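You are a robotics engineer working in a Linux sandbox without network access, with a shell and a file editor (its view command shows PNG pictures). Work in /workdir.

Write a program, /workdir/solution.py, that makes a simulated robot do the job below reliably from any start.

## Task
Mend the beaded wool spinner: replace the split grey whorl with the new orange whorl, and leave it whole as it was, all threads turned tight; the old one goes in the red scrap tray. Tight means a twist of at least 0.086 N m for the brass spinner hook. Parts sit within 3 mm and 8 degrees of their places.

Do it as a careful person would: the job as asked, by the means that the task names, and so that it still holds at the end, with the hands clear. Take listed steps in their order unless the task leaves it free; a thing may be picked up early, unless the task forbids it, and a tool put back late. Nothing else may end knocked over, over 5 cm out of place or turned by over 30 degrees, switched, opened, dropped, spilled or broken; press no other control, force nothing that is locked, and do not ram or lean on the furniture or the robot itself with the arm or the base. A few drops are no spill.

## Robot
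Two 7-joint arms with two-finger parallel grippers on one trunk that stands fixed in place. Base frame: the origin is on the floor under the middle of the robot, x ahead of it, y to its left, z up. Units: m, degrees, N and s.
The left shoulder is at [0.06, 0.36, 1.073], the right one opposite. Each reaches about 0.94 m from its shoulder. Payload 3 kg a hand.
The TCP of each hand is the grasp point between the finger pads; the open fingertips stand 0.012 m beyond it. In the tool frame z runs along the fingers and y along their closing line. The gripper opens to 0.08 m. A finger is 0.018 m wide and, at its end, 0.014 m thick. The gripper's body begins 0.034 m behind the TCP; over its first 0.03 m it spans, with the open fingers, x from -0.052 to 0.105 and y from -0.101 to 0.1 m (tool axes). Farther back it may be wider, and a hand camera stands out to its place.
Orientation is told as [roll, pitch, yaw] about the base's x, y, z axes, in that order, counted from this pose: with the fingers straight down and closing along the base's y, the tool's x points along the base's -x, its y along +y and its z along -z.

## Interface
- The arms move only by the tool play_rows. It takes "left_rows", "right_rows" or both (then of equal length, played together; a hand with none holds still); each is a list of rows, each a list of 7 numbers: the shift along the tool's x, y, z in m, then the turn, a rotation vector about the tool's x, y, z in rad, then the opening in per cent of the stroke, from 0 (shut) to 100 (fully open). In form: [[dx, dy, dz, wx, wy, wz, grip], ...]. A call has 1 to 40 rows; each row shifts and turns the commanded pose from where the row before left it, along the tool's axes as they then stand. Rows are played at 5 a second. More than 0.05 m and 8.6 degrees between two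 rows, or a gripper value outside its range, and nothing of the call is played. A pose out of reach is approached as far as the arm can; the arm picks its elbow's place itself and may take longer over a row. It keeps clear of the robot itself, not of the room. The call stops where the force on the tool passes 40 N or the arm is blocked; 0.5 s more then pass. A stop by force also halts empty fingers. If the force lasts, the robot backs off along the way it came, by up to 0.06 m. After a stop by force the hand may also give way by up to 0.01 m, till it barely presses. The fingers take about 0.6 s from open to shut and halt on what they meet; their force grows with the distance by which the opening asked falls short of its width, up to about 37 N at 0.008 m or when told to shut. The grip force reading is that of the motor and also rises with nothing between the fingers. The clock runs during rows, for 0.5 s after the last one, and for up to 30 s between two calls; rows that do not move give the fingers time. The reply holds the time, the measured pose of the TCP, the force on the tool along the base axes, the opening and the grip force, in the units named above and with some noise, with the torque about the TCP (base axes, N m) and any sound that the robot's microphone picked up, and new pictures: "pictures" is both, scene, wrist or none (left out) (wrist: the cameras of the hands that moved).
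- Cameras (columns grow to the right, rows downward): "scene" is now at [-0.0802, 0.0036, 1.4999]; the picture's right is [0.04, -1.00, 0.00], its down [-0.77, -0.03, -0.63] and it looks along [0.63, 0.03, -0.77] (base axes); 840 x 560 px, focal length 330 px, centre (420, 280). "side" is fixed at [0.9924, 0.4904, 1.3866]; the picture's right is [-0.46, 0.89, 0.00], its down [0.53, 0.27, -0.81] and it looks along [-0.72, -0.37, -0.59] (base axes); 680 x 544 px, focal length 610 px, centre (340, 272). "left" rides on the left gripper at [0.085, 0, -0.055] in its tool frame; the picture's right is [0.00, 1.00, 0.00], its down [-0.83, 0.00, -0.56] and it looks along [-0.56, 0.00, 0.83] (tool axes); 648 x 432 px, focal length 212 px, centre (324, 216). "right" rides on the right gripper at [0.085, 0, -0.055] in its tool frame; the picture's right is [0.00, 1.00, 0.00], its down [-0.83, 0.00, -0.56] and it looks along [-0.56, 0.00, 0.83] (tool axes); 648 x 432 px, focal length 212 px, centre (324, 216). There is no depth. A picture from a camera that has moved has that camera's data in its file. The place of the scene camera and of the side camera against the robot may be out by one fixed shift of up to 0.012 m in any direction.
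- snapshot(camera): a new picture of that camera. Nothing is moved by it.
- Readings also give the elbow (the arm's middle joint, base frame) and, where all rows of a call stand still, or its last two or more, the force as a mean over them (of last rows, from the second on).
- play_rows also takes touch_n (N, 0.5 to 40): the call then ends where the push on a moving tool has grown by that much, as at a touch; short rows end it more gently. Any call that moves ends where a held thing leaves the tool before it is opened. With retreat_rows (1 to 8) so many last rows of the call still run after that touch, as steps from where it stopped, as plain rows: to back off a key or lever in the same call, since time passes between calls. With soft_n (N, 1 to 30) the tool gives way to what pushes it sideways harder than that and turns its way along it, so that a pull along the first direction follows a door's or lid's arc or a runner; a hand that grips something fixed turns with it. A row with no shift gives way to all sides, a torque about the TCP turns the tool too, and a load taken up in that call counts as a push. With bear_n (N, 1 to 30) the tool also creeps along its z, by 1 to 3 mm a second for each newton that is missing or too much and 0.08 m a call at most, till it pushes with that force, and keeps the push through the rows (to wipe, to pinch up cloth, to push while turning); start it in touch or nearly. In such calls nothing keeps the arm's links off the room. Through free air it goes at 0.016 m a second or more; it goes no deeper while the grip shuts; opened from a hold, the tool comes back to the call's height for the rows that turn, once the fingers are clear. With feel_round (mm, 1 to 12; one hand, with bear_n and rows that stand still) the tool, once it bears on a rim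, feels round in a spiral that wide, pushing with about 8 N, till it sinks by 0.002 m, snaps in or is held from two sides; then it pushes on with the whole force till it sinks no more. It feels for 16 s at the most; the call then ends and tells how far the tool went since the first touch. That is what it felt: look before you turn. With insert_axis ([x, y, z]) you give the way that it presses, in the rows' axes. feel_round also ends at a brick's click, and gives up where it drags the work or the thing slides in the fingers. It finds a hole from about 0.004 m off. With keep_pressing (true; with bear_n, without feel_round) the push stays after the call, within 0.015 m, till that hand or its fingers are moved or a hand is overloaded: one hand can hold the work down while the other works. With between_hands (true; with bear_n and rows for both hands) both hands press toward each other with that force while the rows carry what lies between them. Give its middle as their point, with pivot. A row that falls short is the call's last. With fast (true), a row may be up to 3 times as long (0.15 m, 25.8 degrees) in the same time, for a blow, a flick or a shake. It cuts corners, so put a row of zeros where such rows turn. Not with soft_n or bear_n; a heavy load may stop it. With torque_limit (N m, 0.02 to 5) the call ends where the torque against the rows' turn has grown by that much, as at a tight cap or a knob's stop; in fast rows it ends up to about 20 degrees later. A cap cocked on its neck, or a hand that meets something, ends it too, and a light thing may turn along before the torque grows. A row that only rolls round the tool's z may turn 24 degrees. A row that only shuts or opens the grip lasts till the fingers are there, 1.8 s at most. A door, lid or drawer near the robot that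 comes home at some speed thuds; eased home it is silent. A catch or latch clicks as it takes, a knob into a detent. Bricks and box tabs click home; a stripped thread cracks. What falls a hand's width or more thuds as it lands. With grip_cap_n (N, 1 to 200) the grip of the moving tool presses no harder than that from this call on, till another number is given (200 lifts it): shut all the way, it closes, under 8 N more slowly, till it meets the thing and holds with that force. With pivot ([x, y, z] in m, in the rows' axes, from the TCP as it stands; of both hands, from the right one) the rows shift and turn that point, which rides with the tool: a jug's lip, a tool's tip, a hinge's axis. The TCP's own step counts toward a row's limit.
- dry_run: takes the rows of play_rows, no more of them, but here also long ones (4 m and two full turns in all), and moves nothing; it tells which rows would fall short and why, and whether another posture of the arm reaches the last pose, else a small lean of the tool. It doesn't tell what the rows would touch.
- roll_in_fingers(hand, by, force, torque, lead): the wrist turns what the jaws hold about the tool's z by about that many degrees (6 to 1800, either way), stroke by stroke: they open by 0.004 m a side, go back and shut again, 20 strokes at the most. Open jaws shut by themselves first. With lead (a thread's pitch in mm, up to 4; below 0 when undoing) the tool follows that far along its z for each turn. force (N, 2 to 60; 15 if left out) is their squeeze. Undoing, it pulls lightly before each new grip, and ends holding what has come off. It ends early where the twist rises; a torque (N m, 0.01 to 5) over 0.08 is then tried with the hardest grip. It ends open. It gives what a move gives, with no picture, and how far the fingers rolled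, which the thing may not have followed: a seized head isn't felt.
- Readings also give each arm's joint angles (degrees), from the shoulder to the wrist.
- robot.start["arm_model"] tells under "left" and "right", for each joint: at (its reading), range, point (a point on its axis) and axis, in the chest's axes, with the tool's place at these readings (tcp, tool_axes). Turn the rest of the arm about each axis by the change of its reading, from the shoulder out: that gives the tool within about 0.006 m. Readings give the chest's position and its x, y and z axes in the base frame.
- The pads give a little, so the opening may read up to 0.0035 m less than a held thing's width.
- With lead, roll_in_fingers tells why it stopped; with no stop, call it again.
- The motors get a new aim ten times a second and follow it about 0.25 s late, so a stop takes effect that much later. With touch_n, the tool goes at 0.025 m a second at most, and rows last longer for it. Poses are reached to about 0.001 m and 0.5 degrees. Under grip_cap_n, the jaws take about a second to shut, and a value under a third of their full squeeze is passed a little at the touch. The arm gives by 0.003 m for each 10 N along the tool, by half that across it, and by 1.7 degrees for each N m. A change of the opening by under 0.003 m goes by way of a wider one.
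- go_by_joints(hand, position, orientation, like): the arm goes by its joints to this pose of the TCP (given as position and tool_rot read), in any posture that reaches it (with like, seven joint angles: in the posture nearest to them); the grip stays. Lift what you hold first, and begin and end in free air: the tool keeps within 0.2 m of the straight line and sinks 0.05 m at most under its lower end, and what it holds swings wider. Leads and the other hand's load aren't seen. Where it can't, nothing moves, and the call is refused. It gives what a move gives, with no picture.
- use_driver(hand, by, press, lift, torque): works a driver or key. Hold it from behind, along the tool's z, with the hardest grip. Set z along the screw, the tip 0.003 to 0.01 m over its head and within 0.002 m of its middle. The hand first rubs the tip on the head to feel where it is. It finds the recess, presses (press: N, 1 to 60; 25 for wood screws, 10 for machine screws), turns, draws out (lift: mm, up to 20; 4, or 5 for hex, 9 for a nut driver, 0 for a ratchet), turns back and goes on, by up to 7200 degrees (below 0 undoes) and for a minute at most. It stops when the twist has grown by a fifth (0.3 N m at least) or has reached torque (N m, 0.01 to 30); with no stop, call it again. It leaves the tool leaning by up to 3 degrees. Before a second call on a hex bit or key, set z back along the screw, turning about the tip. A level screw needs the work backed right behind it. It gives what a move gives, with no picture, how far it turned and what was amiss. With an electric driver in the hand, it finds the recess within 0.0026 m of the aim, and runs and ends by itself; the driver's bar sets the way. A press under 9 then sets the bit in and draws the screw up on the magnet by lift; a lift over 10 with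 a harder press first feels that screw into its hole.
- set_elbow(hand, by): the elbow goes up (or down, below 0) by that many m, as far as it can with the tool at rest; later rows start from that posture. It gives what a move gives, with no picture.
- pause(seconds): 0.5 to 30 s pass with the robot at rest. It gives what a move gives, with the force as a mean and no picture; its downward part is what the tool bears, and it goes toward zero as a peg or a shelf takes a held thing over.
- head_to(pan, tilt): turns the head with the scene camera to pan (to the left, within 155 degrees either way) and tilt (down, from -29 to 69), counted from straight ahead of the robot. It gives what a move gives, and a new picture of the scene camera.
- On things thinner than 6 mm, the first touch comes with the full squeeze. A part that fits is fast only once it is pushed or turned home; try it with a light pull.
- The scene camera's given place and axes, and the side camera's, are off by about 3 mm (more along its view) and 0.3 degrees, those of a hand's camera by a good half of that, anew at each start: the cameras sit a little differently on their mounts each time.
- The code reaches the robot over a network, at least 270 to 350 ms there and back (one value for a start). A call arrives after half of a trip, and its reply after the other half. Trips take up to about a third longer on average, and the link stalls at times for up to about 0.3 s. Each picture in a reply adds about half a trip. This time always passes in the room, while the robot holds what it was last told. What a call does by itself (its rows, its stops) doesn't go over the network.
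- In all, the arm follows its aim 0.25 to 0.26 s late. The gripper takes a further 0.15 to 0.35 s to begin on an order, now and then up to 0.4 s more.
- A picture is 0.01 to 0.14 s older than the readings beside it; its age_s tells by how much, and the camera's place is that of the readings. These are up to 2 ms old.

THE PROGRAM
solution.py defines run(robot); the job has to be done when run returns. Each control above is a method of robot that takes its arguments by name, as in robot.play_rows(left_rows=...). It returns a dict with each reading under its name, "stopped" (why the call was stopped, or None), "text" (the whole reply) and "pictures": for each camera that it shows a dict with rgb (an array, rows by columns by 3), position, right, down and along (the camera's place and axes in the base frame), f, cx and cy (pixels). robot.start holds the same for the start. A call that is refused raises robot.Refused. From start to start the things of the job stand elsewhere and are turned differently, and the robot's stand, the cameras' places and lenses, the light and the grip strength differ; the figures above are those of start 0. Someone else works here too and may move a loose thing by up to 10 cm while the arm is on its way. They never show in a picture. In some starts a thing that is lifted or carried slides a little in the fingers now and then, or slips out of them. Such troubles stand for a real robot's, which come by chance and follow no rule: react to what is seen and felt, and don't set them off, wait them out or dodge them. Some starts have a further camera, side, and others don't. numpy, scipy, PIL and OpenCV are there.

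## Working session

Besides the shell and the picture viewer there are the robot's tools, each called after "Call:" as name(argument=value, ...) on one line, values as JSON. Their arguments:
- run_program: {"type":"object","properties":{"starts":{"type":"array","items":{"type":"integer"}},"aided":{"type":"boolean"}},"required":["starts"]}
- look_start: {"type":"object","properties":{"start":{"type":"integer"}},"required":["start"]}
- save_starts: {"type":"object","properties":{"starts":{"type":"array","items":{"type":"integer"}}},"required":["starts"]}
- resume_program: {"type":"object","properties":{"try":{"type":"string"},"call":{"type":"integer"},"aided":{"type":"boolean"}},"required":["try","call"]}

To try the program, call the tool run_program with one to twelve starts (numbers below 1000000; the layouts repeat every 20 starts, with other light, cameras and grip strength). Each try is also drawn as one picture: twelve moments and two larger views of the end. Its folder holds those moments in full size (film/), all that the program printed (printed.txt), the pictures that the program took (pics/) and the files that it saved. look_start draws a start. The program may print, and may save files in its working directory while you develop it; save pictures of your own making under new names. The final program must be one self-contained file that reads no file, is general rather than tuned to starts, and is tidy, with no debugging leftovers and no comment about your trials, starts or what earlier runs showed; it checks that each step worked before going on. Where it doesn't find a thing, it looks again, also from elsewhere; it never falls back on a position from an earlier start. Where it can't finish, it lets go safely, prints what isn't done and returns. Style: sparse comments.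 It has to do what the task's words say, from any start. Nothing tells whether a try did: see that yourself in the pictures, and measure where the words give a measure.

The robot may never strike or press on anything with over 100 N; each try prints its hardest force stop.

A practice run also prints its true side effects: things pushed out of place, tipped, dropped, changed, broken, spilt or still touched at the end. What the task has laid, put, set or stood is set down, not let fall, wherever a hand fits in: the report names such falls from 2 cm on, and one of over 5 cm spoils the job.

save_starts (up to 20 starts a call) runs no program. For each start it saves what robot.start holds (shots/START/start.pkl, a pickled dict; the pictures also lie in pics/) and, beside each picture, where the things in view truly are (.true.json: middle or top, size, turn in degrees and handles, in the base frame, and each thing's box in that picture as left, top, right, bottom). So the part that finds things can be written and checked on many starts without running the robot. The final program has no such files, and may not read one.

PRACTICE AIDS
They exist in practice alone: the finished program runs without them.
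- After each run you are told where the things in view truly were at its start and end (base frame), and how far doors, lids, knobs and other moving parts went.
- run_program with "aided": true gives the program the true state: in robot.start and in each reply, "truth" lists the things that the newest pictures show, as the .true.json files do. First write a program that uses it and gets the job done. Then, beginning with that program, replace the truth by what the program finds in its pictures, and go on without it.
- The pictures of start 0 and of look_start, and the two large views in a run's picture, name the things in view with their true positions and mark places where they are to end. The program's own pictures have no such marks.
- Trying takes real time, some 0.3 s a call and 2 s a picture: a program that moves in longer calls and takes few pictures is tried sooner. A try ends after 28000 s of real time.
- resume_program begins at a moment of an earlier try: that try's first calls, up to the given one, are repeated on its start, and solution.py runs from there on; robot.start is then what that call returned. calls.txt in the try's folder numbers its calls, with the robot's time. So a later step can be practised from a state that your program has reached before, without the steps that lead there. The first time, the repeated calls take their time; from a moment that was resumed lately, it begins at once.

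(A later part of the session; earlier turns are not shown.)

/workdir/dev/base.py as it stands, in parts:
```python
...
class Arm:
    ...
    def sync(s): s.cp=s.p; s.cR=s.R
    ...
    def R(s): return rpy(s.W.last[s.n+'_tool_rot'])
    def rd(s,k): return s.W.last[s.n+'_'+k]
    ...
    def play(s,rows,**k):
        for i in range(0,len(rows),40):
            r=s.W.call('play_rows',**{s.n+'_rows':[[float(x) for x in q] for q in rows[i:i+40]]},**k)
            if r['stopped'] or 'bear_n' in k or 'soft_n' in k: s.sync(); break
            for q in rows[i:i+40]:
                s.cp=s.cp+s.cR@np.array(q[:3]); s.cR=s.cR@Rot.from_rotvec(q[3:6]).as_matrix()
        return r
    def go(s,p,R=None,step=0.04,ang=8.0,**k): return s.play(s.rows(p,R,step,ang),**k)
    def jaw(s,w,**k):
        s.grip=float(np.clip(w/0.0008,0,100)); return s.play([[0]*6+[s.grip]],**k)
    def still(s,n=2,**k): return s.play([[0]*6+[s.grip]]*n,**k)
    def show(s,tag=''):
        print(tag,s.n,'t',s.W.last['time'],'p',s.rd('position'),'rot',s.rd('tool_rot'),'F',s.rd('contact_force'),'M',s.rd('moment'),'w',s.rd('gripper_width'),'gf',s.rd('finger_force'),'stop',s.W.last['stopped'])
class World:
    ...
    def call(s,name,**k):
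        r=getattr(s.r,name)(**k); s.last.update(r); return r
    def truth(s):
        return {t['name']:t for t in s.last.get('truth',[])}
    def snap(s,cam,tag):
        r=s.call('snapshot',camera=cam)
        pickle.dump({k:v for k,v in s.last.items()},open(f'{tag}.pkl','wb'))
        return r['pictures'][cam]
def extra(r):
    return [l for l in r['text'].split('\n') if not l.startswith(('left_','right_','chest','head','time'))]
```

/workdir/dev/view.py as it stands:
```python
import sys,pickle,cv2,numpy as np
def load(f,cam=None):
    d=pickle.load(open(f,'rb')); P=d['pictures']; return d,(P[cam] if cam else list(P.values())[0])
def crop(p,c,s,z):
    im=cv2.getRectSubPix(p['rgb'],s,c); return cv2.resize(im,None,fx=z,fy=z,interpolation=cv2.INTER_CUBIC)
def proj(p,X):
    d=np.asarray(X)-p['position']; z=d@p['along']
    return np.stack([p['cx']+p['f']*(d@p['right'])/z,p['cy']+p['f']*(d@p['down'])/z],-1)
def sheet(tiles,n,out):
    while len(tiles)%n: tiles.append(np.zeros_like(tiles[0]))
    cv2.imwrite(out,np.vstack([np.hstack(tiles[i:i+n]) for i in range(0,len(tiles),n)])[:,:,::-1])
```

View /workdir/pics/v.png

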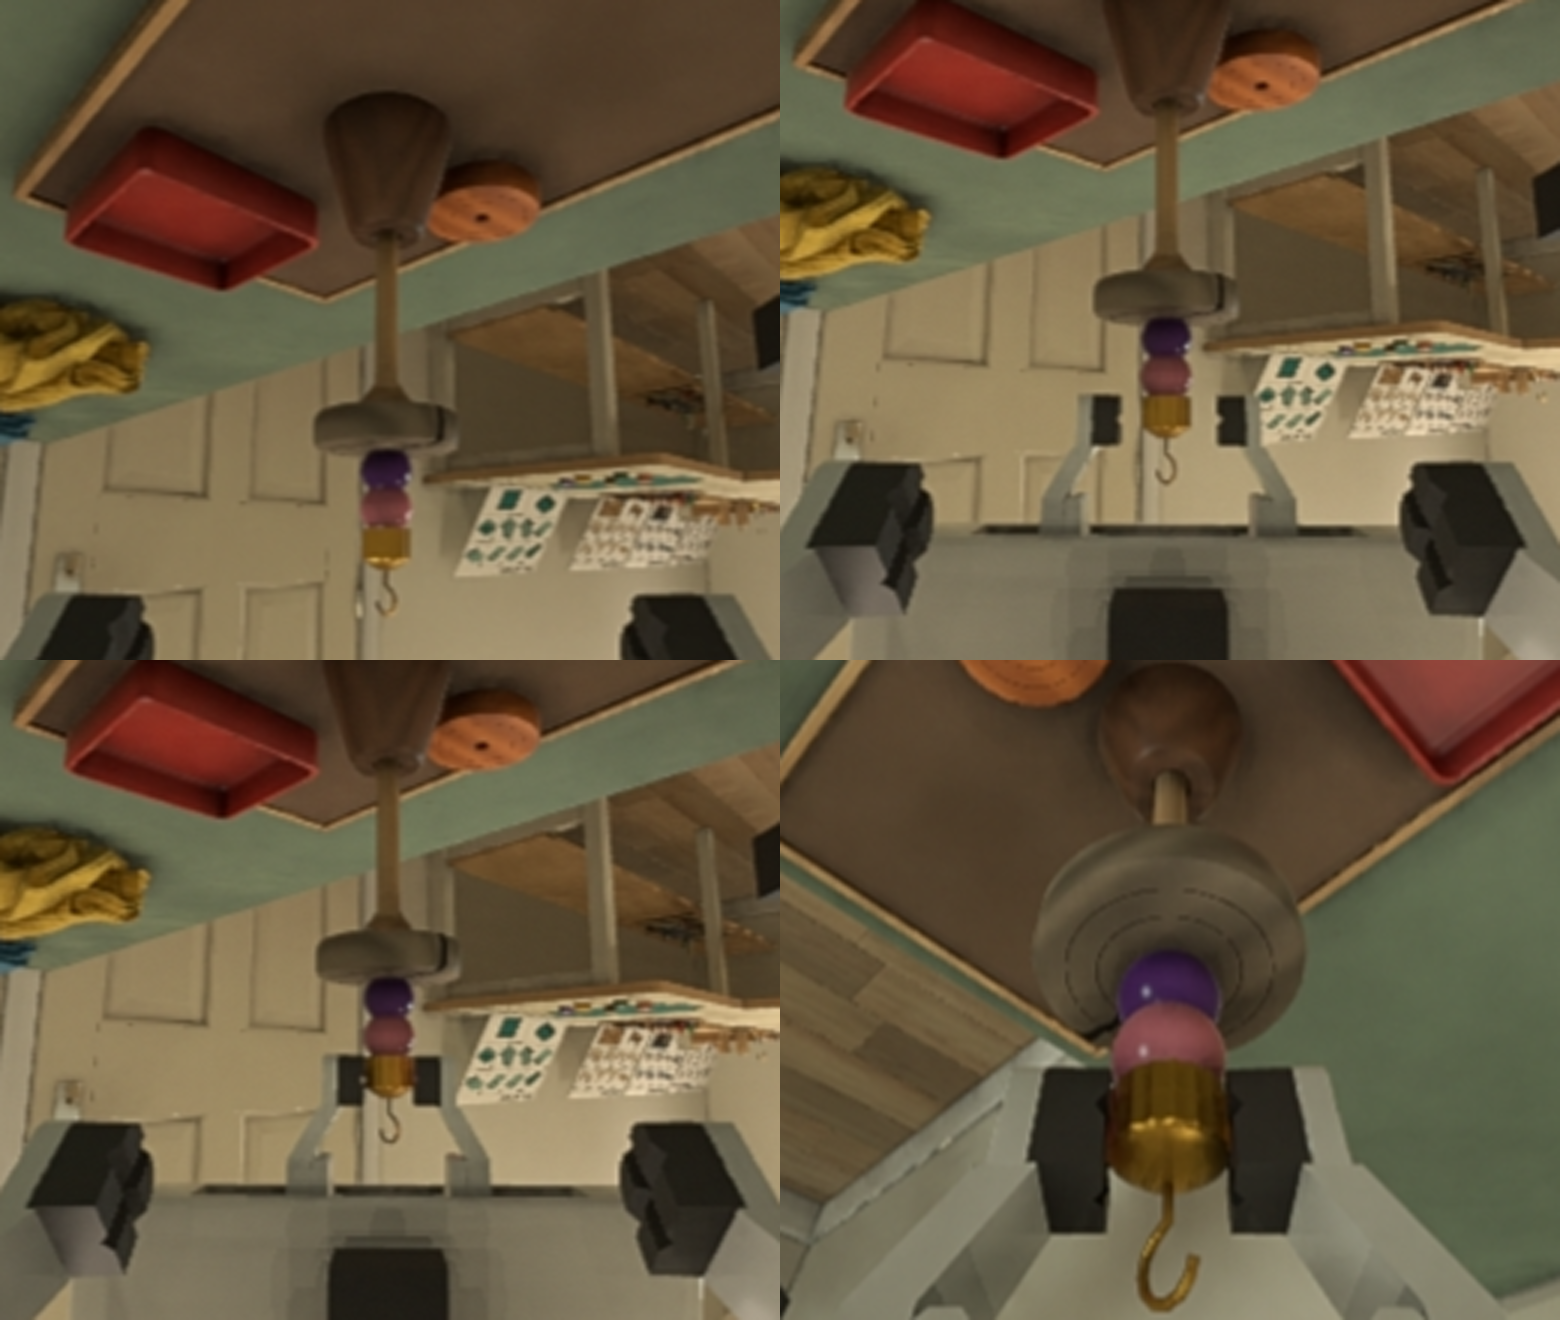

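View /workdir/runs/003_start0/film.png

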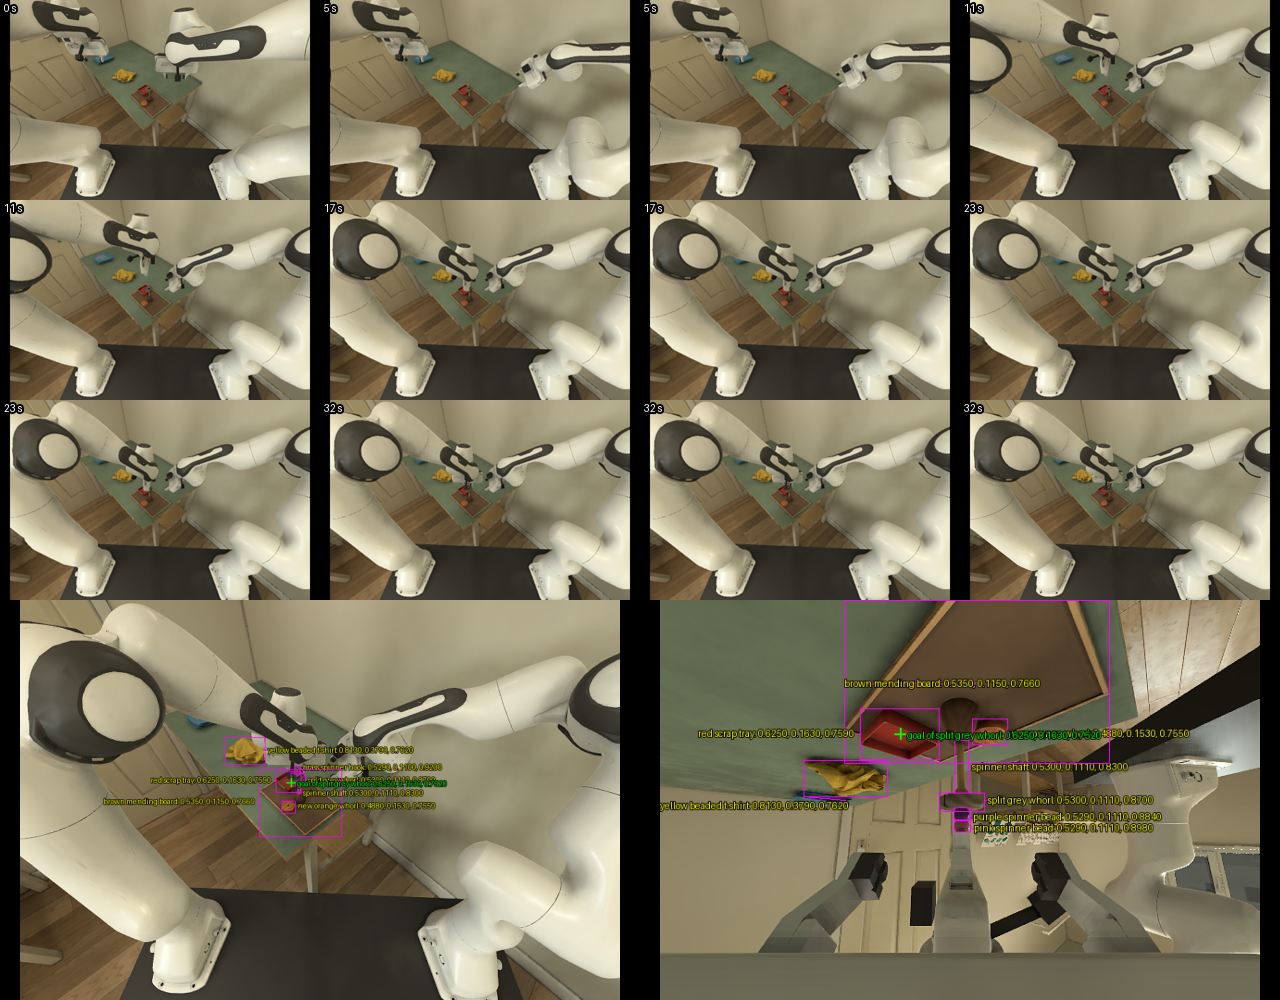

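```bash
cd /workdir; cat > dev/kin.py <<'E'
import numpy as np, pickle
from scipy.spatial.transform import Rotation as Rot
from scipy.optimize import least_squares
DOWN = np.diag([-1.0, 1.0, -1.0])
def ori(yaw, pitch=0.0):
    return Rot.from_euler('z', yaw, degrees=True).as_matrix() @ Rot.from_euler('y', pitch, degrees=True).as_matrix() @ DOWN
S=pickle.load(open('/workdir/shots/0/start.pkl','rb'))
def rod(a,t):
    K=np.array([[0,-a[2],a[1]],[a[2],0,-a[0]],[-a[1],a[0],0]]); return np.eye(3)+np.sin(t)*K+(1-np.cos(t))*K@K
def fk(side,q):
    m=S['arm_model'][side]; R=np.eye(3); t=np.array([0,0,1.073]); pts=[]
    for i in range(7):
        a=np.array(m['axis'][i]); p=np.array(m['point'][i]); pts.append(R@p+t)
        Q=rod(a/np.linalg.norm(a),np.radians(q[i]-m['at'][i])); t=t+R@(p-Q@p); R=R@Q
    return R@m['tcp']+t, R@np.array(m['tool_axes']).T, np.array(pts)
def ik(side,p,R,q0,w=0.0005):
    rg=np.array(S['arm_model'][side]['range']); mid=rg.mean(1); half=(rg[:,1]-rg[:,0])/2
    def res(q):
        a,B,_=fk(side,q)
        return np.r_[(a-p)*10,Rot.from_matrix(R.T@B).as_rotvec()*3,w*20*((q-mid)/half)**3]
    r=least_squares(res,np.clip(q0,rg[:,0]+1,rg[:,1]-1),bounds=(rg[:,0],rg[:,1]),max_nfev=60)
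    return r.x,np.linalg.norm(r.fun[:6])
if __name__=='__main__':
    np.set_printoptions(precision=2,suppress=True,linewidth=200)
    rng=np.random.default_rng(0)
    for side,phis in (('right',[45,70,90,110,135]),('left',[-45,-70,-90,-110,-135])):
        rg=np.array(S['arm_model'][side]['range'])
        for c in ([0.532,0.112],[0.747,-0.045],[0.567,0.006]):
            for phi in phis:
                best=None
                for k in range(8):
                    q0=np.array(S['arm_model'][side]['at'])+rng.normal(size=7)*[20,20,20,20,80,30,90]
                    q,e=ik(side,np.r_[c,0.82],ori(phi+180,90),q0)
                    if e<0.01:
                        mg=np.min(np.minimum(q-rg[:,0],rg[:,1]-q)); P=fk(side,q)[2]
                        if P[4][2]>0.82 and (best is None or mg>best[0]): best=(mg,q,P)
                print(side,c,phi,None if best is None else (round(best[0]),best[1].round(),best[2][3],best[2][4]))
E
python3 dev/kin.py | sed 's/array//g'
```

```text
right [0.532, 0.112] 45 (8, ([-12.,  67.,  51., 119., 156.,  64., -39.]), ([ 0.38, -0.36,  1.15]), ([ 0.42, -0.07,  0.89]))
right [0.532, 0.112] 70 (38, ([ -9.,  61.,  46., 113., 126.,  50., -12.]), ([ 0.37, -0.35,  1.18]), ([ 0.48, -0.09,  0.91]))
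right [0.532, 0.112] 90 (49, ([ 16.,  50.,  16., 108., 111.,  69.,  16.]), ([ 0.33, -0.26,  1.22]), ([ 0.51, -0.09,  0.9 ]))
right [0.532, 0.112] 110 (44, ([23., 55.,  5., 96., 94., 83., 29.]), ([ 0.34, -0.23,  1.19]), ([ 0.56, -0.1 ,  0.9 ]))
right [0.532, 0.112] 135 (31, ([ 23.,  68.,   4.,  70.,  72., 100.,  41.]), ([ 0.35, -0.23,  1.11]), ([ 0.64, -0.08,  0.89]))
right [0.747, -0.045] 45 (28, ([-11.,  61.,  34.,  96., 136.,  50.,  -4.]), ([ 0.37, -0.37,  1.17]), ([ 0.6 , -0.2 ,  0.91]))
right [0.747, -0.045] 70 (41, ([  9.,  58.,   6.,  88., 115.,  70.,  28.]), ([ 0.37, -0.3 ,  1.17]), ([ 0.64, -0.23,  0.9 ]))
right [0.747, -0.045] 90 (31, ([ 3., 68., 10., 72., 89., 78., 41.]), ([ 0.38, -0.33,  1.12]), ([ 0.69, -0.25,  0.89]))
right [0.747, -0.045] 110 None
right [0.747, -0.045] 135 None
right [0.567, 0.006] 45 (19, ([-26.,  63.,  50., 126., 145.,  60., -33.]), ([ 0.36, -0.44,  1.17]), ([ 0.45, -0.17,  0.89]))
right [0.567, 0.006] 70 (46, ([-11.,  50.,  34., 120., 118.,  61.,   0.]), ([ 0.35, -0.37,  1.22]), ([ 0.5 , -0.19,  0.91]))
right [0.567, 0.006] 90 (52, ([ 27.,  47.,  -9., 113., 112.,  89.,  22.]), ([ 0.32, -0.24,  1.23]), ([ 0.53, -0.2 ,  0.9 ]))
right [0.567, 0.006] 110 (44, ([ 4., 55., 15., 98., 77., 83., 30.]), ([ 0.36, -0.32,  1.19]), ([ 0.6, -0.2,  0.9]))
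right [0.567, 0.006] 135 (32, ([ 14.,  67.,   3.,  71.,  66., 107.,  39.]), ([ 0.37, -0.28,  1.12]), ([ 0.67, -0.18,  0.89]))
left [0.532, 0.112] -45 (29, ([-37.,  51.,  44., 140., 135.,  67., -24.]), ([0.32, 0.48, 1.23]), ([0.41, 0.28, 0.9 ]))
left [0.532, 0.112] -70 (41, ([-19.,  42.,  26., 133., 109.,  71.,   2.]), ([0.32, 0.41, 1.26]), ([0.46, 0.31, 0.91]))
left [0.532, 0.112] -90 (51, ([ -6.,  42.,  11., 123.,  90.,  82.,  15.]), ([0.33, 0.37, 1.25]), ([0.51, 0.32, 0.91]))
left [0.532, 0.112] -110 (51, ([  9.,  48.,  -5., 109.,  78.,  99.,  21.]), ([0.35, 0.32, 1.22]), ([0.57, 0.32, 0.9 ]))
left [0.532, 0.112] -135 (41, ([  5.,  58.,   2.,  88.,  56., 109.,  28.]), ([0.37, 0.33, 1.17]), ([0.65, 0.29, 0.9 ]))
left [0.747, -0.045] -45 (22, ([ -4.,  67.,  38.,  86., 142.,  45., -10.]), ([0.38, 0.33, 1.14]), ([0.61, 0.11, 0.91]))
left [0.747, -0.045] -70 (36, ([ 10.,  63.,  16.,  79., 115.,  58.,  26.]), ([0.37, 0.28, 1.14]), ([0.64, 0.14, 0.9 ]))
left [0.747, -0.045] -90 (27, ([15., 72.,  4., 63., 99., 76., 44.]), ([0.37, 0.27, 1.09]), ([0.69, 0.16, 0.88]))
left [0.747, -0.045] -110 None
left [0.747, -0.045] -135 None
left [0.567, 0.006] -45 (21, ([-30.,  65.,  52., 126., 143.,  58., -34.]), ([0.36, 0.46, 1.16]), ([0.46, 0.19, 0.89]))
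left [0.567, 0.006] -70 (45, ([-10.,  48.,  31., 121., 119.,  63.,   2.]), ([0.35, 0.37, 1.23]), ([0.49, 0.2 , 0.91]))
left [0.567, 0.006] -90 (51, ([  3.,  48.,  15., 112.,  99.,  75.,  18.]), ([0.35, 0.33, 1.23]), ([0.54, 0.21, 0.9 ]))
left [0.567, 0.006] -110 (44, ([-1., 55., 19., 99., 74., 81., 30.]), ([0.36, 0.34, 1.19]), ([0.6 , 0.22, 0.9 ]))
left [0.567, 0.006] -135 (32, ([ 14.,  67.,   3.,  72.,  65., 108.,  38.]), ([0.37, 0.28, 1.12]), ([0.68, 0.19, 0.89]))
```

```bash
cd /workdir; python3 - <<'E'
s=open('dev/base.py').read()
s+='''
def brief(W,names=('hook','pink','purple','grey','orange','shaft')):
    print('   ',' | '.join(f"{k} {t.get('centre')} y{t.get('yaw')} t{t.get('tilt')}" for n,t in W.truth().items() for k in names if k in n))
def exact(A,p,R=None,n=2,**k):
    A.go(p,R,**k)
    R=A.cR if R is None else R
    for i in range(n):
        e=np.array(p)-A.p
        if np.linalg.norm(e)<0.0003: break
        A.go(A.cp+e)
'''
open('dev/base.py','w').write(s)
E
cat > dev/e3.py <<'E'
def run(robot):
    W=World(robot); A=W.L; B=W.R
    T=W.truth(); c=np.array(T['brass spinner hook']['centre'])
    B.go([0.45,-0.25,1.05]); B.show()
    Rb=ori(-90,90)
    r=W.call('go_by_joints',hand='right',position=[c[0],c[1]-0.16,0.95],orientation=[0,90,-90],like=[16,50,16,108,111,69,16]); B.sync(); B.show(); print(B.rd('joint angles'),extra(r))
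    B.go([c[0],c[1]-0.10,0.83],Rb); B.show(); W.snap('right','b0')
    B.jaw(0.03)
    exact(B,[c[0],c[1],0.83],Rb,step=0.02); B.show(); W.snap('right','b1')
    B.jaw(0); B.still(2); B.show(); W.snap('right','b2'); brief(W)
    Ra=ori(90)
    A.go([c[0],c[1],1.05],Ra); A.show(); print(A.rd('joint angles'))
    A.jaw(0.03)
    A.go([c[0],c[1],0.97]); A.show();  W.snap('left','a0')
    exact(A,[c[0],c[1],0.917],step=0.02); A.show(); W.snap('right','b3'); W.snap('side','s0')
    for i in range(3):
        r=W.call('roll_in_fingers',hand='left',by=-720,lead=-1.0); A.sync(); A.show(); print(extra(r),A.rd('joint angles')); W.snap('right','c%d'%i)
        brief(W)
        if A.rd('finger_force')>2: break
E
cat dev/base.py dev/e3.py > solution.py
```

```text
(no output)
```

Call:
run_program(starts=[0], aided=true)

```text
start 0: the program ran to its end; ended at 231 s after 27 calls; force stops 0; side effects: sp shaft is still touched; picture: runs/004_start0/film.png
truly, at the start (base frame, m): new orange whorl middle [0.488, 0.153, 0.755], turned 140.0 degrees; purple spinner bead middle [0.532, 0.112, 0.884], turned -135.0 degrees; pink spinner bead middle [0.532, 0.112, 0.898], turned -135.0 degrees; brass spinner hook middle [0.532, 0.112, 0.92], turned -135.0 degrees; split grey whorl middle [0.532, 0.112, 0.87], turned -135.0 degrees; red scrap tray inside top [0.625, 0.163, 0.752], turned -135.0 degrees; spinner shaft middle [0.532, 0.112, 0.83], turned -135.0 degrees; brown mending board middle [0.535, 0.115, 0.766], turned -135.0 degrees
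truly, at the end (base frame, m): new orange whorl middle [0.488, 0.153, 0.755], turned 140.0 degrees; purple spinner bead middle [0.531, 0.113, 0.889], turned -112.0 degrees; pink spinner bead middle [0.531, 0.114, 0.903], turned -112.0 degrees; brass spinner hook middle [0.531, 0.114, 0.931], turned -148.0 degrees; split grey whorl middle [0.531, 0.113, 0.875], turned -112.0 degrees; red scrap tray inside top [0.625, 0.163, 0.752], turned -135.0 degrees; spinner shaft middle [0.531, 0.113, 0.835], turned -112.0 degrees; brown mending board middle [0.535, 0.115, 0.766], turned -135.0 degrees; red scrap tray middle [0.625, 0.163, 0.759], turned -135.0 degrees; yellow beaded t-shirt middle [0.813, 0.379, 0.762], its own corners (two of the hem, then the upper outer ends) [[0.741, 0.386, 0.756], [0.765, 0.407, 0.741], [0.795, 0.356, 0.741], [0.848, 0.49, 0.741]], the middle of its top edge [0.848, 0.366, 0.744], 23% lying open
-3.4, 23.6, 17.8, 130.2, 98.4, 77.9, 25.7] []
 right t 7.0 p [0.5313, 0.0113, 0.8278] rot [138.6, 89.8, 48.4] F [-0.1, 0.1, -0.2] M [0.01, 0.0, -0.05] w 0.0802 gf 0.1 stop None
 right t 13.1 p [0.5309, 0.1121, 0.8305] rot [140.4, 89.9, 50.3] F [0.5, 0.4, 0.6] M [-0.03, 0.03, 0.02] w 0.0305 gf 0.0 stop None
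 right t 16.4 p [0.531, 0.1121, 0.8307] rot [129.1, 89.9, 39.1] F [0.3, -0.1, 0.2] M [-0.04, 0.01, -0.03] w 0.0078 gf 37.1 stop None
    orange [0.488, 0.153, 0.755] y140.0 t0 | purple [0.531, 0.112, 0.884] y-135.0 t0 | pink [0.531, 0.112, 0.898] y-135.0 t0 | hook [0.531, 0.112, 0.92] y-135.0 t0 | grey [0.531, 0.112, 0.87] y-135.0 t0 | shaft [0.531, 0.112, 0.83] y-135.0 t0
 left t 20.2 p [0.5337, 0.1123, 1.0492] rot [-0.2, -0.1, 90.3] F [-0.5, 0.2, -0.3] M [-0.02, -0.04, -0.03] w 0.0799 gf 0.1 stop None
[0.0, -1.1, 27.6, 123.1, 0.4, 57.7, 117.6]
 left t 23.4 p [0.5324, 0.1107, 0.9686] rot [-0.2, 0.0, 90.0] F [-0.1, -0.8, 0.4] M [-0.01, -0.01, -0.01] w 0.0299 gf 0.0 stop None
 left t 27.6 p [0.532, 0.1115, 0.9173] rot [-0.2, 0.0, 90.0] F [0.2, 0.4, 0.1] M [0.0, 0.0, 0.02] w 0.0299 gf 0.1 stop None
 left t 101.5 p [0.5314, 0.1119, 0.9198] rot [-0.2, -0.4, -90.2] F [1.1, -0.5, -0.1] M [0.0, -0.01, 0.0] w 0.0286 gf 0.0 stop None
['fingers rolled: -720.0', 'strokes: 6'] [7.2, 10.7, 20.4, 130.3, -5.2, 39.8, -58.9]
    orange [0.488, 0.153, 0.755] y140.0 t0 | purple [0.531, 0.112, 0.887] y-114.0 t0 | pink [0.531, 0.112, 0.901] y-114.0 t0 | hook [0.532, 0.111, 0.924] y-149.0 t0 | grey [0.531, 0.112, 0.873] y-114.0 t0 | shaft [0.532, 0.112, 0.833] y-114.0 t0
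 left t 166.3 p [0.5313, 0.1121, 0.923] rot [-0.5, -0.3, -89.9] F [-0.2, 1.4, 0.5] M [0.01, 0.0, -0.04] w 0.0287 gf 0.1 stop None
['fingers rolled: -720.0', 'strokes: 6'] [8.2, 10.3, 19.4, 130.0, -4.5, 40.7, -59.1]
    orange [0.488, 0.153, 0.755] y140.0 t0 | purple [0.531, 0.112, 0.888] y-113.0 t0 | pink [0.531, 0.112, 0.902] y-113.0 t0 | hook [0.531, 0.112, 0.928] y-148.0 t0 | grey [0.531, 0.112, 0.874] y-113.0 t0 | shaft [0.531, 0.112, 0.834] y-113.0 t0
 left t 230.6 p [0.5316, 0.1124, 0.9256] rot [-1.0, -0.6, -89.8] F [0.4, 0.0, 0.6] M [0.01, 0.01, 0.04] w 0.0287 gf 0.2 stop None
['fingers rolled: -720.0', 'strokes: 6'] [8.7, 10.1, 18.9, 129.7, -3.4, 41.4, -60.0]
    orange [0.488, 0.153, 0.755] y140.0 t0 | purple [0.531, 0.113, 0.889] y-112.0 t0 | pink [0.531, 0.114, 0.903] y-112.0 t0 | hook [0.531, 0.114, 0.931] y-148.0 t0 | grey [0.531, 0.113, 0.875] y-112.0 t0 | shaft [0.531, 0.113, 0.835] y-112.0 t0
```

```bash
cd /workdir; cat runs/004_start0/calls.txt | tail -12; python3 -c "
import sys; sys.path.insert(0,'dev')
from view import *
T=[]
for a in ['b2','b3','c0','c2','s0','a0']:
    d,p=load(f'runs/004_start0/{a}.pkl'); T.append(cv2.getRectSubPix(p['rgb'],(520,432),(324,216)) if a!='s0' else crop(p,(240,330),(260,216),2)); print(a,d['right_position'],d['right_contact_force'],d['right_moment'],d['right_gripper_width'],d['right_finger_force'])
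sheet(T,3,'pics/v.png')
"
```

```text
16 23.8 s snapshot
17 25.4 s play_rows
18 26.5 s play_rows
19 27.6 s play_rows
20 27.9 s snapshot
21 28.5 s snapshot
22 101.5 s roll_in_fingers
23 101.9 s snapshot
24 166.3 s roll_in_fingers
25 166.8 s snapshot
26 230.6 s roll_in_fingers
27 230.9 s snapshot
b2 [0.531, 0.1121, 0.8307] [0.3, -0.1, 0.2] [-0.04, 0.01, -0.03] 0.0078 37.1
b3 [0.531, 0.1121, 0.8307] [0.2, -0.4, 0.1] [-0.01, 0.01, -0.02] 0.0078 36.7
c0 [0.5315, 0.1136, 0.8333] [-0.3, -0.4, -0.6] [-0.01, 0.01, -0.03] 0.0077 37.3
c2 [0.5312, 0.1149, 0.8362] [0.4, 0.1, -0.4] [0.01, -0.01, 0.01] 0.0078 36.7
s0 [0.531, 0.1121, 0.8307] [0.2, -0.4, 0.1] [-0.01, 0.01, -0.02] 0.0078 36.7
a0 [0.531, 0.1122, 0.8307] [0.0, -0.4, -0.2] [-0.04, 0.03, 0.02] 0.0078 37.0
```

View /workdir/pics/v.png

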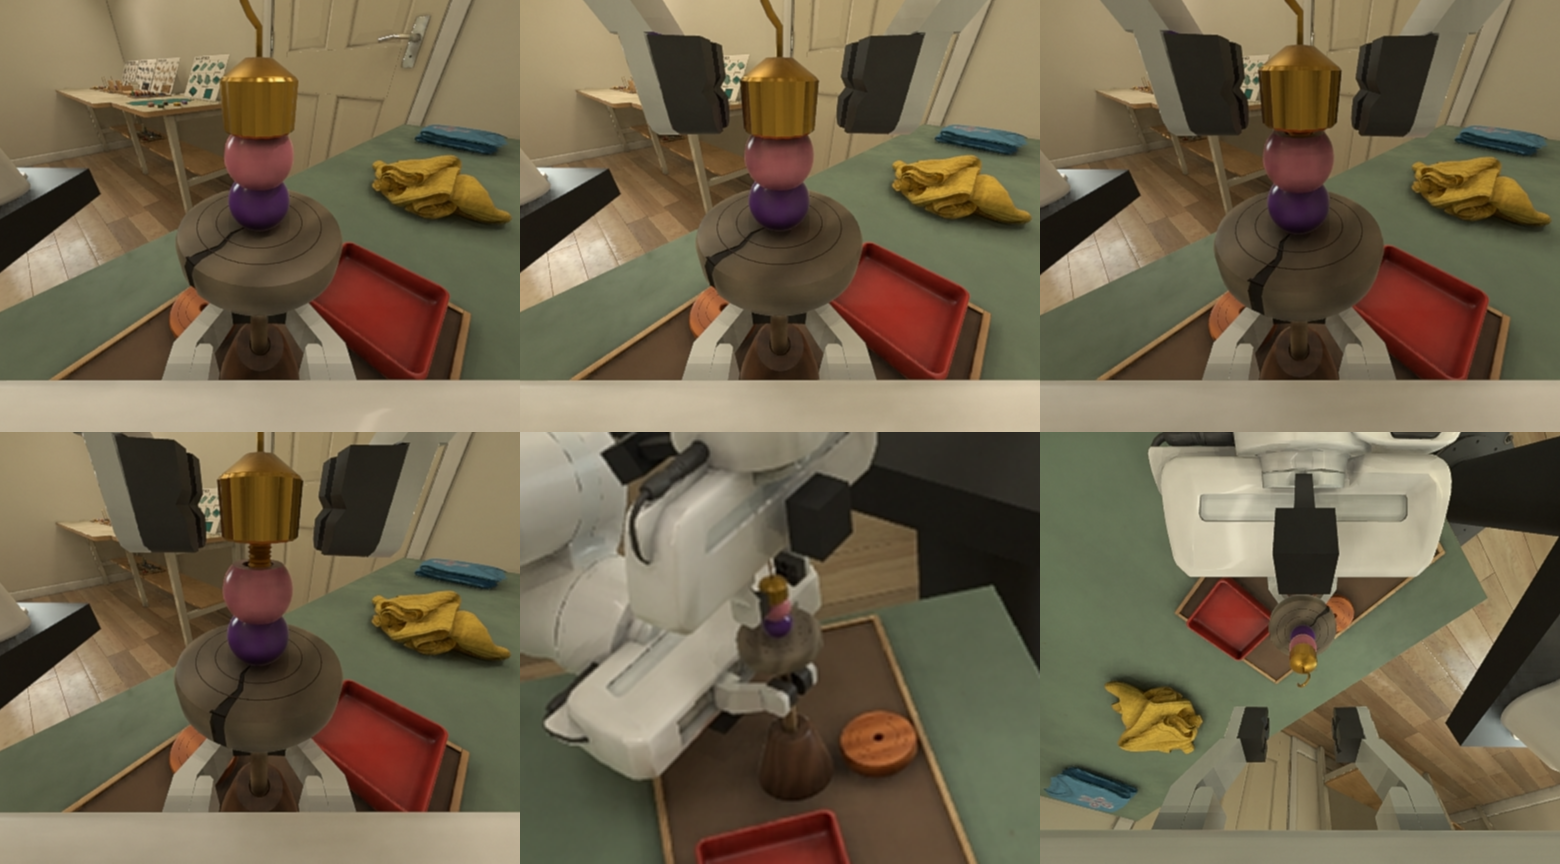

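```bash
cd /workdir; cat > dev/e4.py <<'E'
def mean_moment(W,A,B,n=4):
    M=[]
    for i in range(n):
        W.call('pause',seconds=0.5); M.append(A.rd('moment')+B.rd('moment')+A.rd('contact_force'))
    return np.mean(M,0).round(3), np.std(M,0).round(3)[2]
def run(robot):
    W=World(robot); A=W.L; B=W.R
    A.grip=0.03/0.0008; B.grip=0
    c=np.array([0.532,0.112]); 
    A.go(A.cp,ori(-170)) if False else None
    for k in range(2): A.go(A.cp,A.cR@Rot.from_euler('z',100,degrees=True).as_matrix(),ang=8)
    A.show(); print(A.rd('joint angles'))
    A.jaw(0); A.show()
    r=W.call('pause',seconds=3); print(r['text'])
    print(mean_moment(W,A,B))
    for i in range(14):
        A.play([[0,0,-0.001*3/360,0,0,-np.radians(3),0]])
        m=mean_moment(W,A,B); W.call('snapshot',camera='right'); T=W.truth()
        print(i,A.rd('tool_rot')[2],m,T['brass spinner hook']['yaw'],T['split grey whorl']['yaw'],T['spinner shaft']['yaw'] if 'spinner shaft' in T else None)
    B.show()
E
cat dev/base.py dev/e4.py > solution.py
```

```text
(no output)
```

Call:
resume_program(try="runs/004_start0", call=21, aided=true)

```text
start 0: the program ran to its end; ended at 147 s after 92 calls; force stops 0; side effects: sp shaft is still touched; sp hook is still touched; picture: runs/005_start0/film.png
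truly, at the start (base frame, m): new orange whorl middle [0.488, 0.153, 0.755], turned 140.0 degrees; purple spinner bead middle [0.532, 0.112, 0.884], turned -135.0 degrees; pink spinner bead middle [0.532, 0.112, 0.898], turned -135.0 degrees; brass spinner hook middle [0.532, 0.112, 0.92], turned -135.0 degrees; split grey whorl middle [0.532, 0.112, 0.87], turned -135.0 degrees; red scrap tray inside top [0.625, 0.163, 0.752], turned -135.0 degrees; spinner shaft middle [0.532, 0.112, 0.83], turned -135.0 degrees; brown mending board middle [0.535, 0.115, 0.766], turned -135.0 degrees
truly, at the end (base frame, m): new orange whorl middle [0.488, 0.152, 0.755], turned 140.0 degrees; purple spinner bead middle [0.532, 0.112, 0.884], turned -129.0 degrees; pink spinner bead middle [0.532, 0.112, 0.898], turned -129.0 degrees; brass spinner hook middle [0.532, 0.112, 0.92], turned -93.0 degrees; split grey whorl middle [0.532, 0.112, 0.87], turned -129.0 degrees; red scrap tray inside top [0.625, 0.162, 0.752], turned -135.0 degrees; spinner shaft middle [0.532, 0.111, 0.83], turned -129.0 degrees; brown mending board middle [0.535, 0.115, 0.766], turned -135.0 degrees; red scrap tray middle [0.625, 0.162, 0.759], turned -135.0 degrees; yellow beaded t-shirt middle [0.813, 0.379, 0.762], its own corners (two of the hem, then the upper outer ends) [[0.741, 0.386, 0.756], [0.765, 0.407, 0.741], [0.795, 0.356, 0.741], [0.848, 0.49, 0.741]], the middle of its top edge [0.848, 0.366, 0.744], 23% lying open
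7, 49.8, 23.2, 109.1, 108.1, 65.3, 15.5]
right_elbow: [0.3426, -0.2793, 1.2176]
chest position: [-0.0, -0.0, 1.073]
chest axes: [[1.0, 0.0, 0.0], [0.0, 1.0, 0.0], [0.0, 0.0, 1.0]]
head pan, tilt: [2.5, 50.8]
(array([-0.007, -0.008, -0.023, -0.008, -0.005, -0.025,  0.2  , -0.55 ,
        0.125]), np.float64(0.015))
0 -107.0 (array([ 0.028,  0.03 , -0.022, -0.012,  0.032,  0.02 , -0.575, -0.25 ,
        2.9  ]), np.float64(0.008)) -132.0 -132.0 -132.0
1 -104.0 (array([ 2.000e-03,  1.000e-02, -2.500e-02, -1.500e-02,  3.000e-02,
        2.300e-02, -1.500e-01, -6.750e-01,  2.825e+00]), np.float64(0.009)) -129.0 -130.0 -130.0
2 -101.1 (array([-0.015,  0.03 , -0.028, -0.035,  0.018,  0.035, -0.65 , -0.675,
        3.225]), np.float64(0.016)) -126.0 -129.0 -129.0
3 -98.2 (array([-2.000e-02,  1.500e-02, -2.000e-02, -6.500e-02,  2.000e-03,
        1.700e-02, -7.500e-02, -1.975e+00,  2.300e+00]), np.float64(0.019)) -123.0 -129.0 -129.0
4 -95.1 (array([ 0.015,  0.012, -0.005,  0.012, -0.005,  0.017, -0.4  , -0.6  ,
        3.075]), np.float64(0.015)) -120.0 -129.0 -129.0
5 -92.0 (array([ 1.500e-02,  2.500e-02, -1.800e-02,  1.000e-02, -8.000e-03,
        2.000e-03, -4.750e-01,  2.500e-01,  2.775e+00]), np.float64(0.015)) -117.0 -129.0 -129.0
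6 -89.0 (array([-0.025, -0.088, -0.012, -0.082, -0.078,  0.008,  1.475, -1.375,
        2.65 ]), np.float64(0.022)) -114.0 -129.0 -129.0
7 -85.8 (array([ 0.02 , -0.032, -0.018, -0.018, -0.018,  0.   , -0.075, -0.925,
        0.1  ]), np.float64(0.008)) -111.0 -129.0 -129.0
8 -82.8 (array([ 1.0e-02,  8.0e-03, -8.0e-03,  2.5e-02, -3.8e-02,  2.0e-03,
       -6.5e-01, -6.0e-01,  2.3e+00]), np.float64(0.019)) -108.0 -129.0 -129.0
9 -80.0 (array([-0.008,  0.008, -0.005, -0.012, -0.01 ,  0.028, -0.025, -0.7  ,
        0.   ]), np.float64(0.023)) -105.0 -129.0 -129.0
10 -76.9 (array([ 0.017, -0.01 , -0.012,  0.028,  0.005,  0.022, -0.125, -0.425,
        0.125]), np.float64(0.008)) -102.0 -129.0 -129.0
11 -73.9 (array([-0.003,  0.   , -0.005,  0.01 , -0.02 ,  0.005, -0.3  , -0.25 ,
       -0.125]), np.float64(0.023)) -99.0 -129.0 -129.0
12 -70.8 (array([-0.012,  0.098,  0.008,  0.01 ,  0.032, -0.002, -1.425, -0.45 ,
        0.825]), np.float64(0.008)) -96.0 -129.0 -129.0
13 -67.8 (array([ 0.012,  0.018, -0.002,  0.012,  0.04 ,  0.   , -0.375, -0.15 ,
        0.075]), np.float64(0.015)) -93.0 -129.0 -129.0
 right t 146.0 p [0.5316, 0.1122, 0.8307] rot [156.1, 89.9, 66.1] F [-0.7, 0.4, -0.6] M [-0.02, 0.04, -0.02] w 0.0077 gf 36.7 stop None
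```

```bash
cd /workdir; head -24 runs/005_start0/printed.txt | cut -c1-220; cat > dev/e5.py <<'E'
np.set_printoptions(suppress=True,linewidth=200)
def yaws(W):
    W.call('snapshot',camera='right'); T=W.truth(); return T['brass spinner hook']['yaw'],T['split grey whorl']['yaw']
def run(robot):
    W=World(robot); A=W.L; B=W.R
    A.grip=0; B.grip=0
    print(yaws(W))
    for i in range(14):
        r=A.play([[0,0,0.001*8/360,0,0,np.radians(8),0]])
        m0=(A.rd('moment')[2],B.rd('moment')[2])
        A.still(3)
        print(i,A.rd('tool_rot')[2],m0,(A.rd('moment')[2],B.rd('moment')[2]),yaws(W),extra(r))
    A.jaw(0.03)
    r=W.call('roll_in_fingers',hand='left',by=120,lead=1.0,torque=0.12,force=40); A.sync(); A.show(); print(extra(r),yaws(W))
    A.jaw(0)
    r=A.play([[0,0,0,0,0,np.radians(10),0]]*6,torque_limit=0.1); A.show(); B.show(); print(extra(r),yaws(W))
E
cat dev/base.py dev/e5.py > solution.py
```

```text
 left t 35.6 p [0.5309, 0.1116, 0.9176] rot [-0.1, 0.2, -110.2] F [-0.2, -0.9, -0.9] M [-0.03, -0.02, -0.06] w 0.03 gf 0.1 stop None
[2.6, 11.4, 25.1, 130.2, -7.8, 39.9, -76.8]
 left t 37.1 p [0.531, 0.1115, 0.9177] rot [-0.1, 0.2, -110.0] F [0.5, -0.2, -0.2] M [-0.02, -0.01, 0.0] w 0.0167 gf 37.2 stop None
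time: 40.9
left_position: [0.531, 0.1115, 0.9177]
left_tool_rot: [-0.1, 0.2, -110.0]
left_contact_force: [0.3, -0.7, -0.2]
left_mean force: [-0.18, 0.02, -0.02]
left_moment: [0.01, -0.03, -0.01]
left_gripper_width: 0.0167
left_finger_force: 37.3
left_joint angles: [2.7, 11.3, 25.1, 130.3, -7.8, 39.8, -76.7]
left_elbow: [0.1937, 0.3208, 1.3692]
right_position: [0.531, 0.112, 0.8305]
right_tool_rot: [139.3, 89.9, 49.3]
right_contact_force: [0.3, 0.0, -0.1]
right_mean force: [0.1, -0.01, 0.03]
right_moment: [0.01, 0.02, 0.02]
right_gripper_width: 0.008
right_finger_force: 37.4
right_joint angles: [9.7, 49.8, 23.2, 109.1, 108.1, 65.3, 15.5]
right_elbow: [0.3426, -0.2793, 1.2176]
chest position: [-0.0, -0.0, 1.073]
chest axes: [[1.0, 0.0, 0.0], [0.0, 1.0, 0.0], [0.0, 0.0, 1.0]]
```

Call:
resume_program(try="runs/005_start0", call=113, aided=true)

```text
start 0: the program ran to its end; ended at 216 s after 49 calls; force stops 0; side effects: sp shaft is still touched; sp hook is still touched; picture: runs/006_start0/film.png
truly, at the start (base frame, m): new orange whorl middle [0.488, 0.153, 0.755], turned 140.0 degrees; purple spinner bead middle [0.532, 0.112, 0.884], turned -135.0 degrees; pink spinner bead middle [0.532, 0.112, 0.898], turned -135.0 degrees; brass spinner hook middle [0.532, 0.112, 0.92], turned -135.0 degrees; split grey whorl middle [0.532, 0.112, 0.87], turned -135.0 degrees; red scrap tray inside top [0.625, 0.163, 0.752], turned -135.0 degrees; spinner shaft middle [0.532, 0.112, 0.83], turned -135.0 degrees; brown mending board middle [0.535, 0.115, 0.766], turned -135.0 degrees
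truly, at the end (base frame, m): new orange whorl middle [0.488, 0.152, 0.755], turned 140.0 degrees; purple spinner bead middle [0.531, 0.11, 0.884], turned 0.0 degrees; pink spinner bead middle [0.53, 0.11, 0.898], turned -1.0 degrees; brass spinner hook middle [0.53, 0.109, 0.92], turned -2.0 degrees; split grey whorl middle [0.531, 0.11, 0.87], turned 1.0 degrees; red scrap tray inside top [0.625, 0.162, 0.752], turned -135.0 degrees; spinner shaft middle [0.531, 0.11, 0.83], turned 2.0 degrees; brown mending board middle [0.535, 0.114, 0.766], turned -135.0 degrees; red scrap tray middle [0.625, 0.162, 0.759], turned -135.0 degrees; yellow beaded t-shirt middle [0.813, 0.379, 0.762], its own corners (two of the hem, then the upper outer ends) [[0.741, 0.386, 0.756], [0.765, 0.407, 0.741], [0.795, 0.356, 0.741], [0.848, 0.49, 0.741]], the middle of its top edge [0.848, 0.366, 0.744], 23% lying open
(-93.0, -129.0)
0 -76.0 (0.01, 0.0) (0.01, 0.02) (-101.0, -130.0) ["left joints allow a turn about the tool's z of: [200.0, -170.0]"]
1 -84.1 (0.03, -0.04) (0.0, -0.02) (-109.0, -130.0) ["left joints allow a turn about the tool's z of: [190.0, -170.0]"]
2 -91.8 (0.01, -0.02) (0.01, -0.03) (-117.0, -132.0) ["left joints allow a turn about the tool's z of: [180.0, -180.0]"]
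3 -99.8 (0.06, 0.01) (-0.03, -0.03) (-125.0, -135.0) ["left joints allow a turn about the tool's z of: [170.0, -190.0]"]
4 -108.0 (0.04, -0.08) (0.06, -0.01) (-133.0, -138.0) ["left joints allow a turn about the tool's z of: [170.0, -200.0]"]
5 -115.9 (0.06, -0.03) (-0.02, 0.02) (-141.0, -144.0) ["left joints allow a turn about the tool's z of: [160.0, -210.0]"]
6 -123.9 (0.03, -0.02) (0.04, 0.01) (-149.0, -152.0) ["left joints allow a turn about the tool's z of: [150.0, -210.0]"]
7 -131.9 (0.02, -0.03) (0.03, -0.06) (-157.0, -159.0) ["left joints allow a turn about the tool's z of: [140.0, -220.0]"]
8 -139.9 (0.05, -0.06) (-0.03, 0.01) (-165.0, -165.0) ["left joints allow a turn about the tool's z of: [130.0, -230.0]"]
9 -147.9 (0.05, -0.04) (0.04, -0.05) (-173.0, -173.0) ["left joints allow a turn about the tool's z of: [130.0, -240.0]"]
10 -155.9 (0.0, 0.0) (0.05, -0.05) (179.0, 179.0) ["left joints allow a turn about the tool's z of: [90.0, -250.0]"]
11 -163.7 (0.05, -0.01) (0.01, 0.02) (171.0, 172.0) ["left joints allow a turn about the tool's z of: [110.0, -250.0]"]
12 -171.7 (0.05, -0.04) (0.01, -0.01) (163.0, 164.0) ["left joints allow a turn about the tool's z of: [100.0, -260.0]"]
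13 -179.7 (0.05, 0.0) (0.05, 0.02) (155.0, 156.0) ["left joints allow a turn about the tool's z of: [90.0, -270.0]"]
 left t 209.9 p [0.5312, 0.1105, 0.9176] rot [0.0, 0.0, 120.1] F [-0.4, -0.1, -0.7] M [-0.01, 0.04, -0.03] w 0.027 gf 0.1 stop None
['fingers rolled: 120.0', 'strokes: 2'] (38.0, 40.0)
 left t 215.1 p [0.5308, 0.1103, 0.9178] rot [-0.4, -0.2, 75.8] F [1.6, 1.9, 0.3] M [-0.04, -0.11, 0.04] w 0.0169 gf 36.9 stop None
 right t 215.1 p [0.5311, 0.1122, 0.8306] rot [136.2, 89.6, 46.2] F [-2.5, -0.4, 0.6] M [0.16, -0.11, -0.02] w 0.0073 gf 36.6 stop None
['left hand out of reach, approached as far as the arm can: row 5 (row 5: joint 2, 7 at its end (1 is at the shoulder); short by 0.001 m and 6.0 degrees)', "left joints allow a turn about the tool's z of: [0.0, -320.0]"] (-2.0, 1.0)
```

```bash
cd /workdir; cat > dev/e6.py <<'E'
np.set_printoptions(suppress=True,linewidth=200)
def yaws(W):
    W.call('snapshot',camera='right'); T=W.truth(); return T['brass spinner hook']['yaw'],T['split grey whorl']['yaw'],T['spinner shaft']['yaw'] if 'spinner shaft' in T else None
def twist(W,A,B,n=5,deg=6):
    m=[]
    for i in range(n):
        r=A.play([[0,0,0,0,0,np.radians(deg),0]])
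        m.append((A.rd('moment')[2]-B.rd('moment')[2])/2)
    return np.round(m,3), np.mean(m[1:]).round(3)
def run(robot):
    W=World(robot); A=W.L; B=W.R
    A.grip=0.03/0.0008; B.grip=0
    A.go(A.cp,ori(60))
    c=np.array([0.532,0.112])
    for k,(d,z) in enumerate([(-0.008,0.83),(-0.004,0.83),(-0.002,0.83),(0.002,0.83),(0.005,0.83),(0.0,0.84)]):
        A.jaw(0.03); B.jaw(0.03)
        A.go(A.cp,ori(60))
        exact(B,[c[0],c[1]+d,z],ori(-90,90),step=0.01); B.jaw(0); A.jaw(0); B.still(2)
        y0=yaws(W)
        print(d,z,B.rd('gripper_width'),twist(W,A,B),y0,yaws(W),B.rd('position'))
        W.snap('right','g%d'%k)
E
cat dev/base.py dev/e6.py > solution.py
```

```text
(no output)
```

Call:
resume_program(try="runs/004_start0", call=21, aided=true)

```text
start 0: the program ran to its end; ended at 146 s after 103 calls; force stops 0; side effects: sp shaft is still touched; sp hook is still touched; picture: runs/007_start0/film.png
truly, at the start (base frame, m): new orange whorl middle [0.488, 0.153, 0.755], turned 140.0 degrees; purple spinner bead middle [0.532, 0.112, 0.884], turned -135.0 degrees; pink spinner bead middle [0.532, 0.112, 0.898], turned -135.0 degrees; brass spinner hook middle [0.532, 0.112, 0.92], turned -135.0 degrees; split grey whorl middle [0.532, 0.112, 0.87], turned -135.0 degrees; red scrap tray inside top [0.625, 0.163, 0.752], turned -135.0 degrees; spinner shaft middle [0.532, 0.112, 0.83], turned -135.0 degrees; brown mending board middle [0.535, 0.115, 0.766], turned -135.0 degrees
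truly, at the end (base frame, m): new orange whorl middle [0.486, 0.144, 0.755], turned 139.0 degrees; purple spinner bead middle [0.529, 0.105, 0.884], turned 61.0 degrees; pink spinner bead middle [0.529, 0.105, 0.898], turned 61.0 degrees; brass spinner hook middle [0.529, 0.106, 0.92], turned 57.0 degrees; split grey whorl middle [0.529, 0.104, 0.87], turned 61.0 degrees; red scrap tray inside top [0.619, 0.148, 0.752], turned -135.0 degrees; spinner shaft middle [0.529, 0.103, 0.83], turned 61.0 degrees; brown mending board middle [0.533, 0.105, 0.766], turned -135.0 degrees; red scrap tray middle [0.619, 0.148, 0.759], turned -135.0 degrees; yellow beaded t-shirt middle [0.813, 0.379, 0.762], its own corners (two of the hem, then the upper outer ends) [[0.741, 0.386, 0.756], [0.765, 0.407, 0.741], [0.795, 0.356, 0.741], [0.848, 0.49, 0.741]], the middle of its top edge [0.848, 0.366, 0.744], 23% lying open
-0.008 0.83 0.0076 (array([ 0.   , -0.005,  0.03 ,  0.03 ,  0.02 ]), np.float64(0.019)) (-134.0, -134.0, -134.0) (-164.0, -163.0, -163.0) [0.5322, 0.1035, 0.8303]
-0.004 0.83 0.0074 (array([0.045, 0.03 , 0.025, 0.04 , 0.02 ]), np.float64(0.029)) (-164.0, -163.0, -163.0) (166.0, 168.0, 168.0) [0.5317, 0.1084, 0.8301]
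-0.002 0.83 0.0077 (array([ 0.015,  0.035, -0.015,  0.02 ,  0.045]), np.float64(0.021)) (166.0, 168.0, 168.0) (136.0, 138.0, 138.0) [0.5318, 0.1094, 0.8307]
0.002 0.83 0.0075 (array([0.055, 0.02 , 0.025, 0.045, 0.055]), np.float64(0.036)) (137.0, 139.0, 139.0) (107.0, 110.0, 110.0) [0.5318, 0.114, 0.8289]
0.005 0.83 0.0081 (array([ 0.1  ,  0.05 , -0.04 ,  0.02 ,  0.035]), np.float64(0.016)) (108.0, 111.0, 111.0) (85.0, 89.0, 89.0) [0.532, 0.1183, 0.8289]
0.0 0.84 0.0078 (array([0.055, 0.01 , 0.005, 0.   , 0.02 ]), np.float64(0.009)) (86.0, 90.0, 90.0) (57.0, 61.0, 61.0) [0.5305, 0.1138, 0.8405]
```

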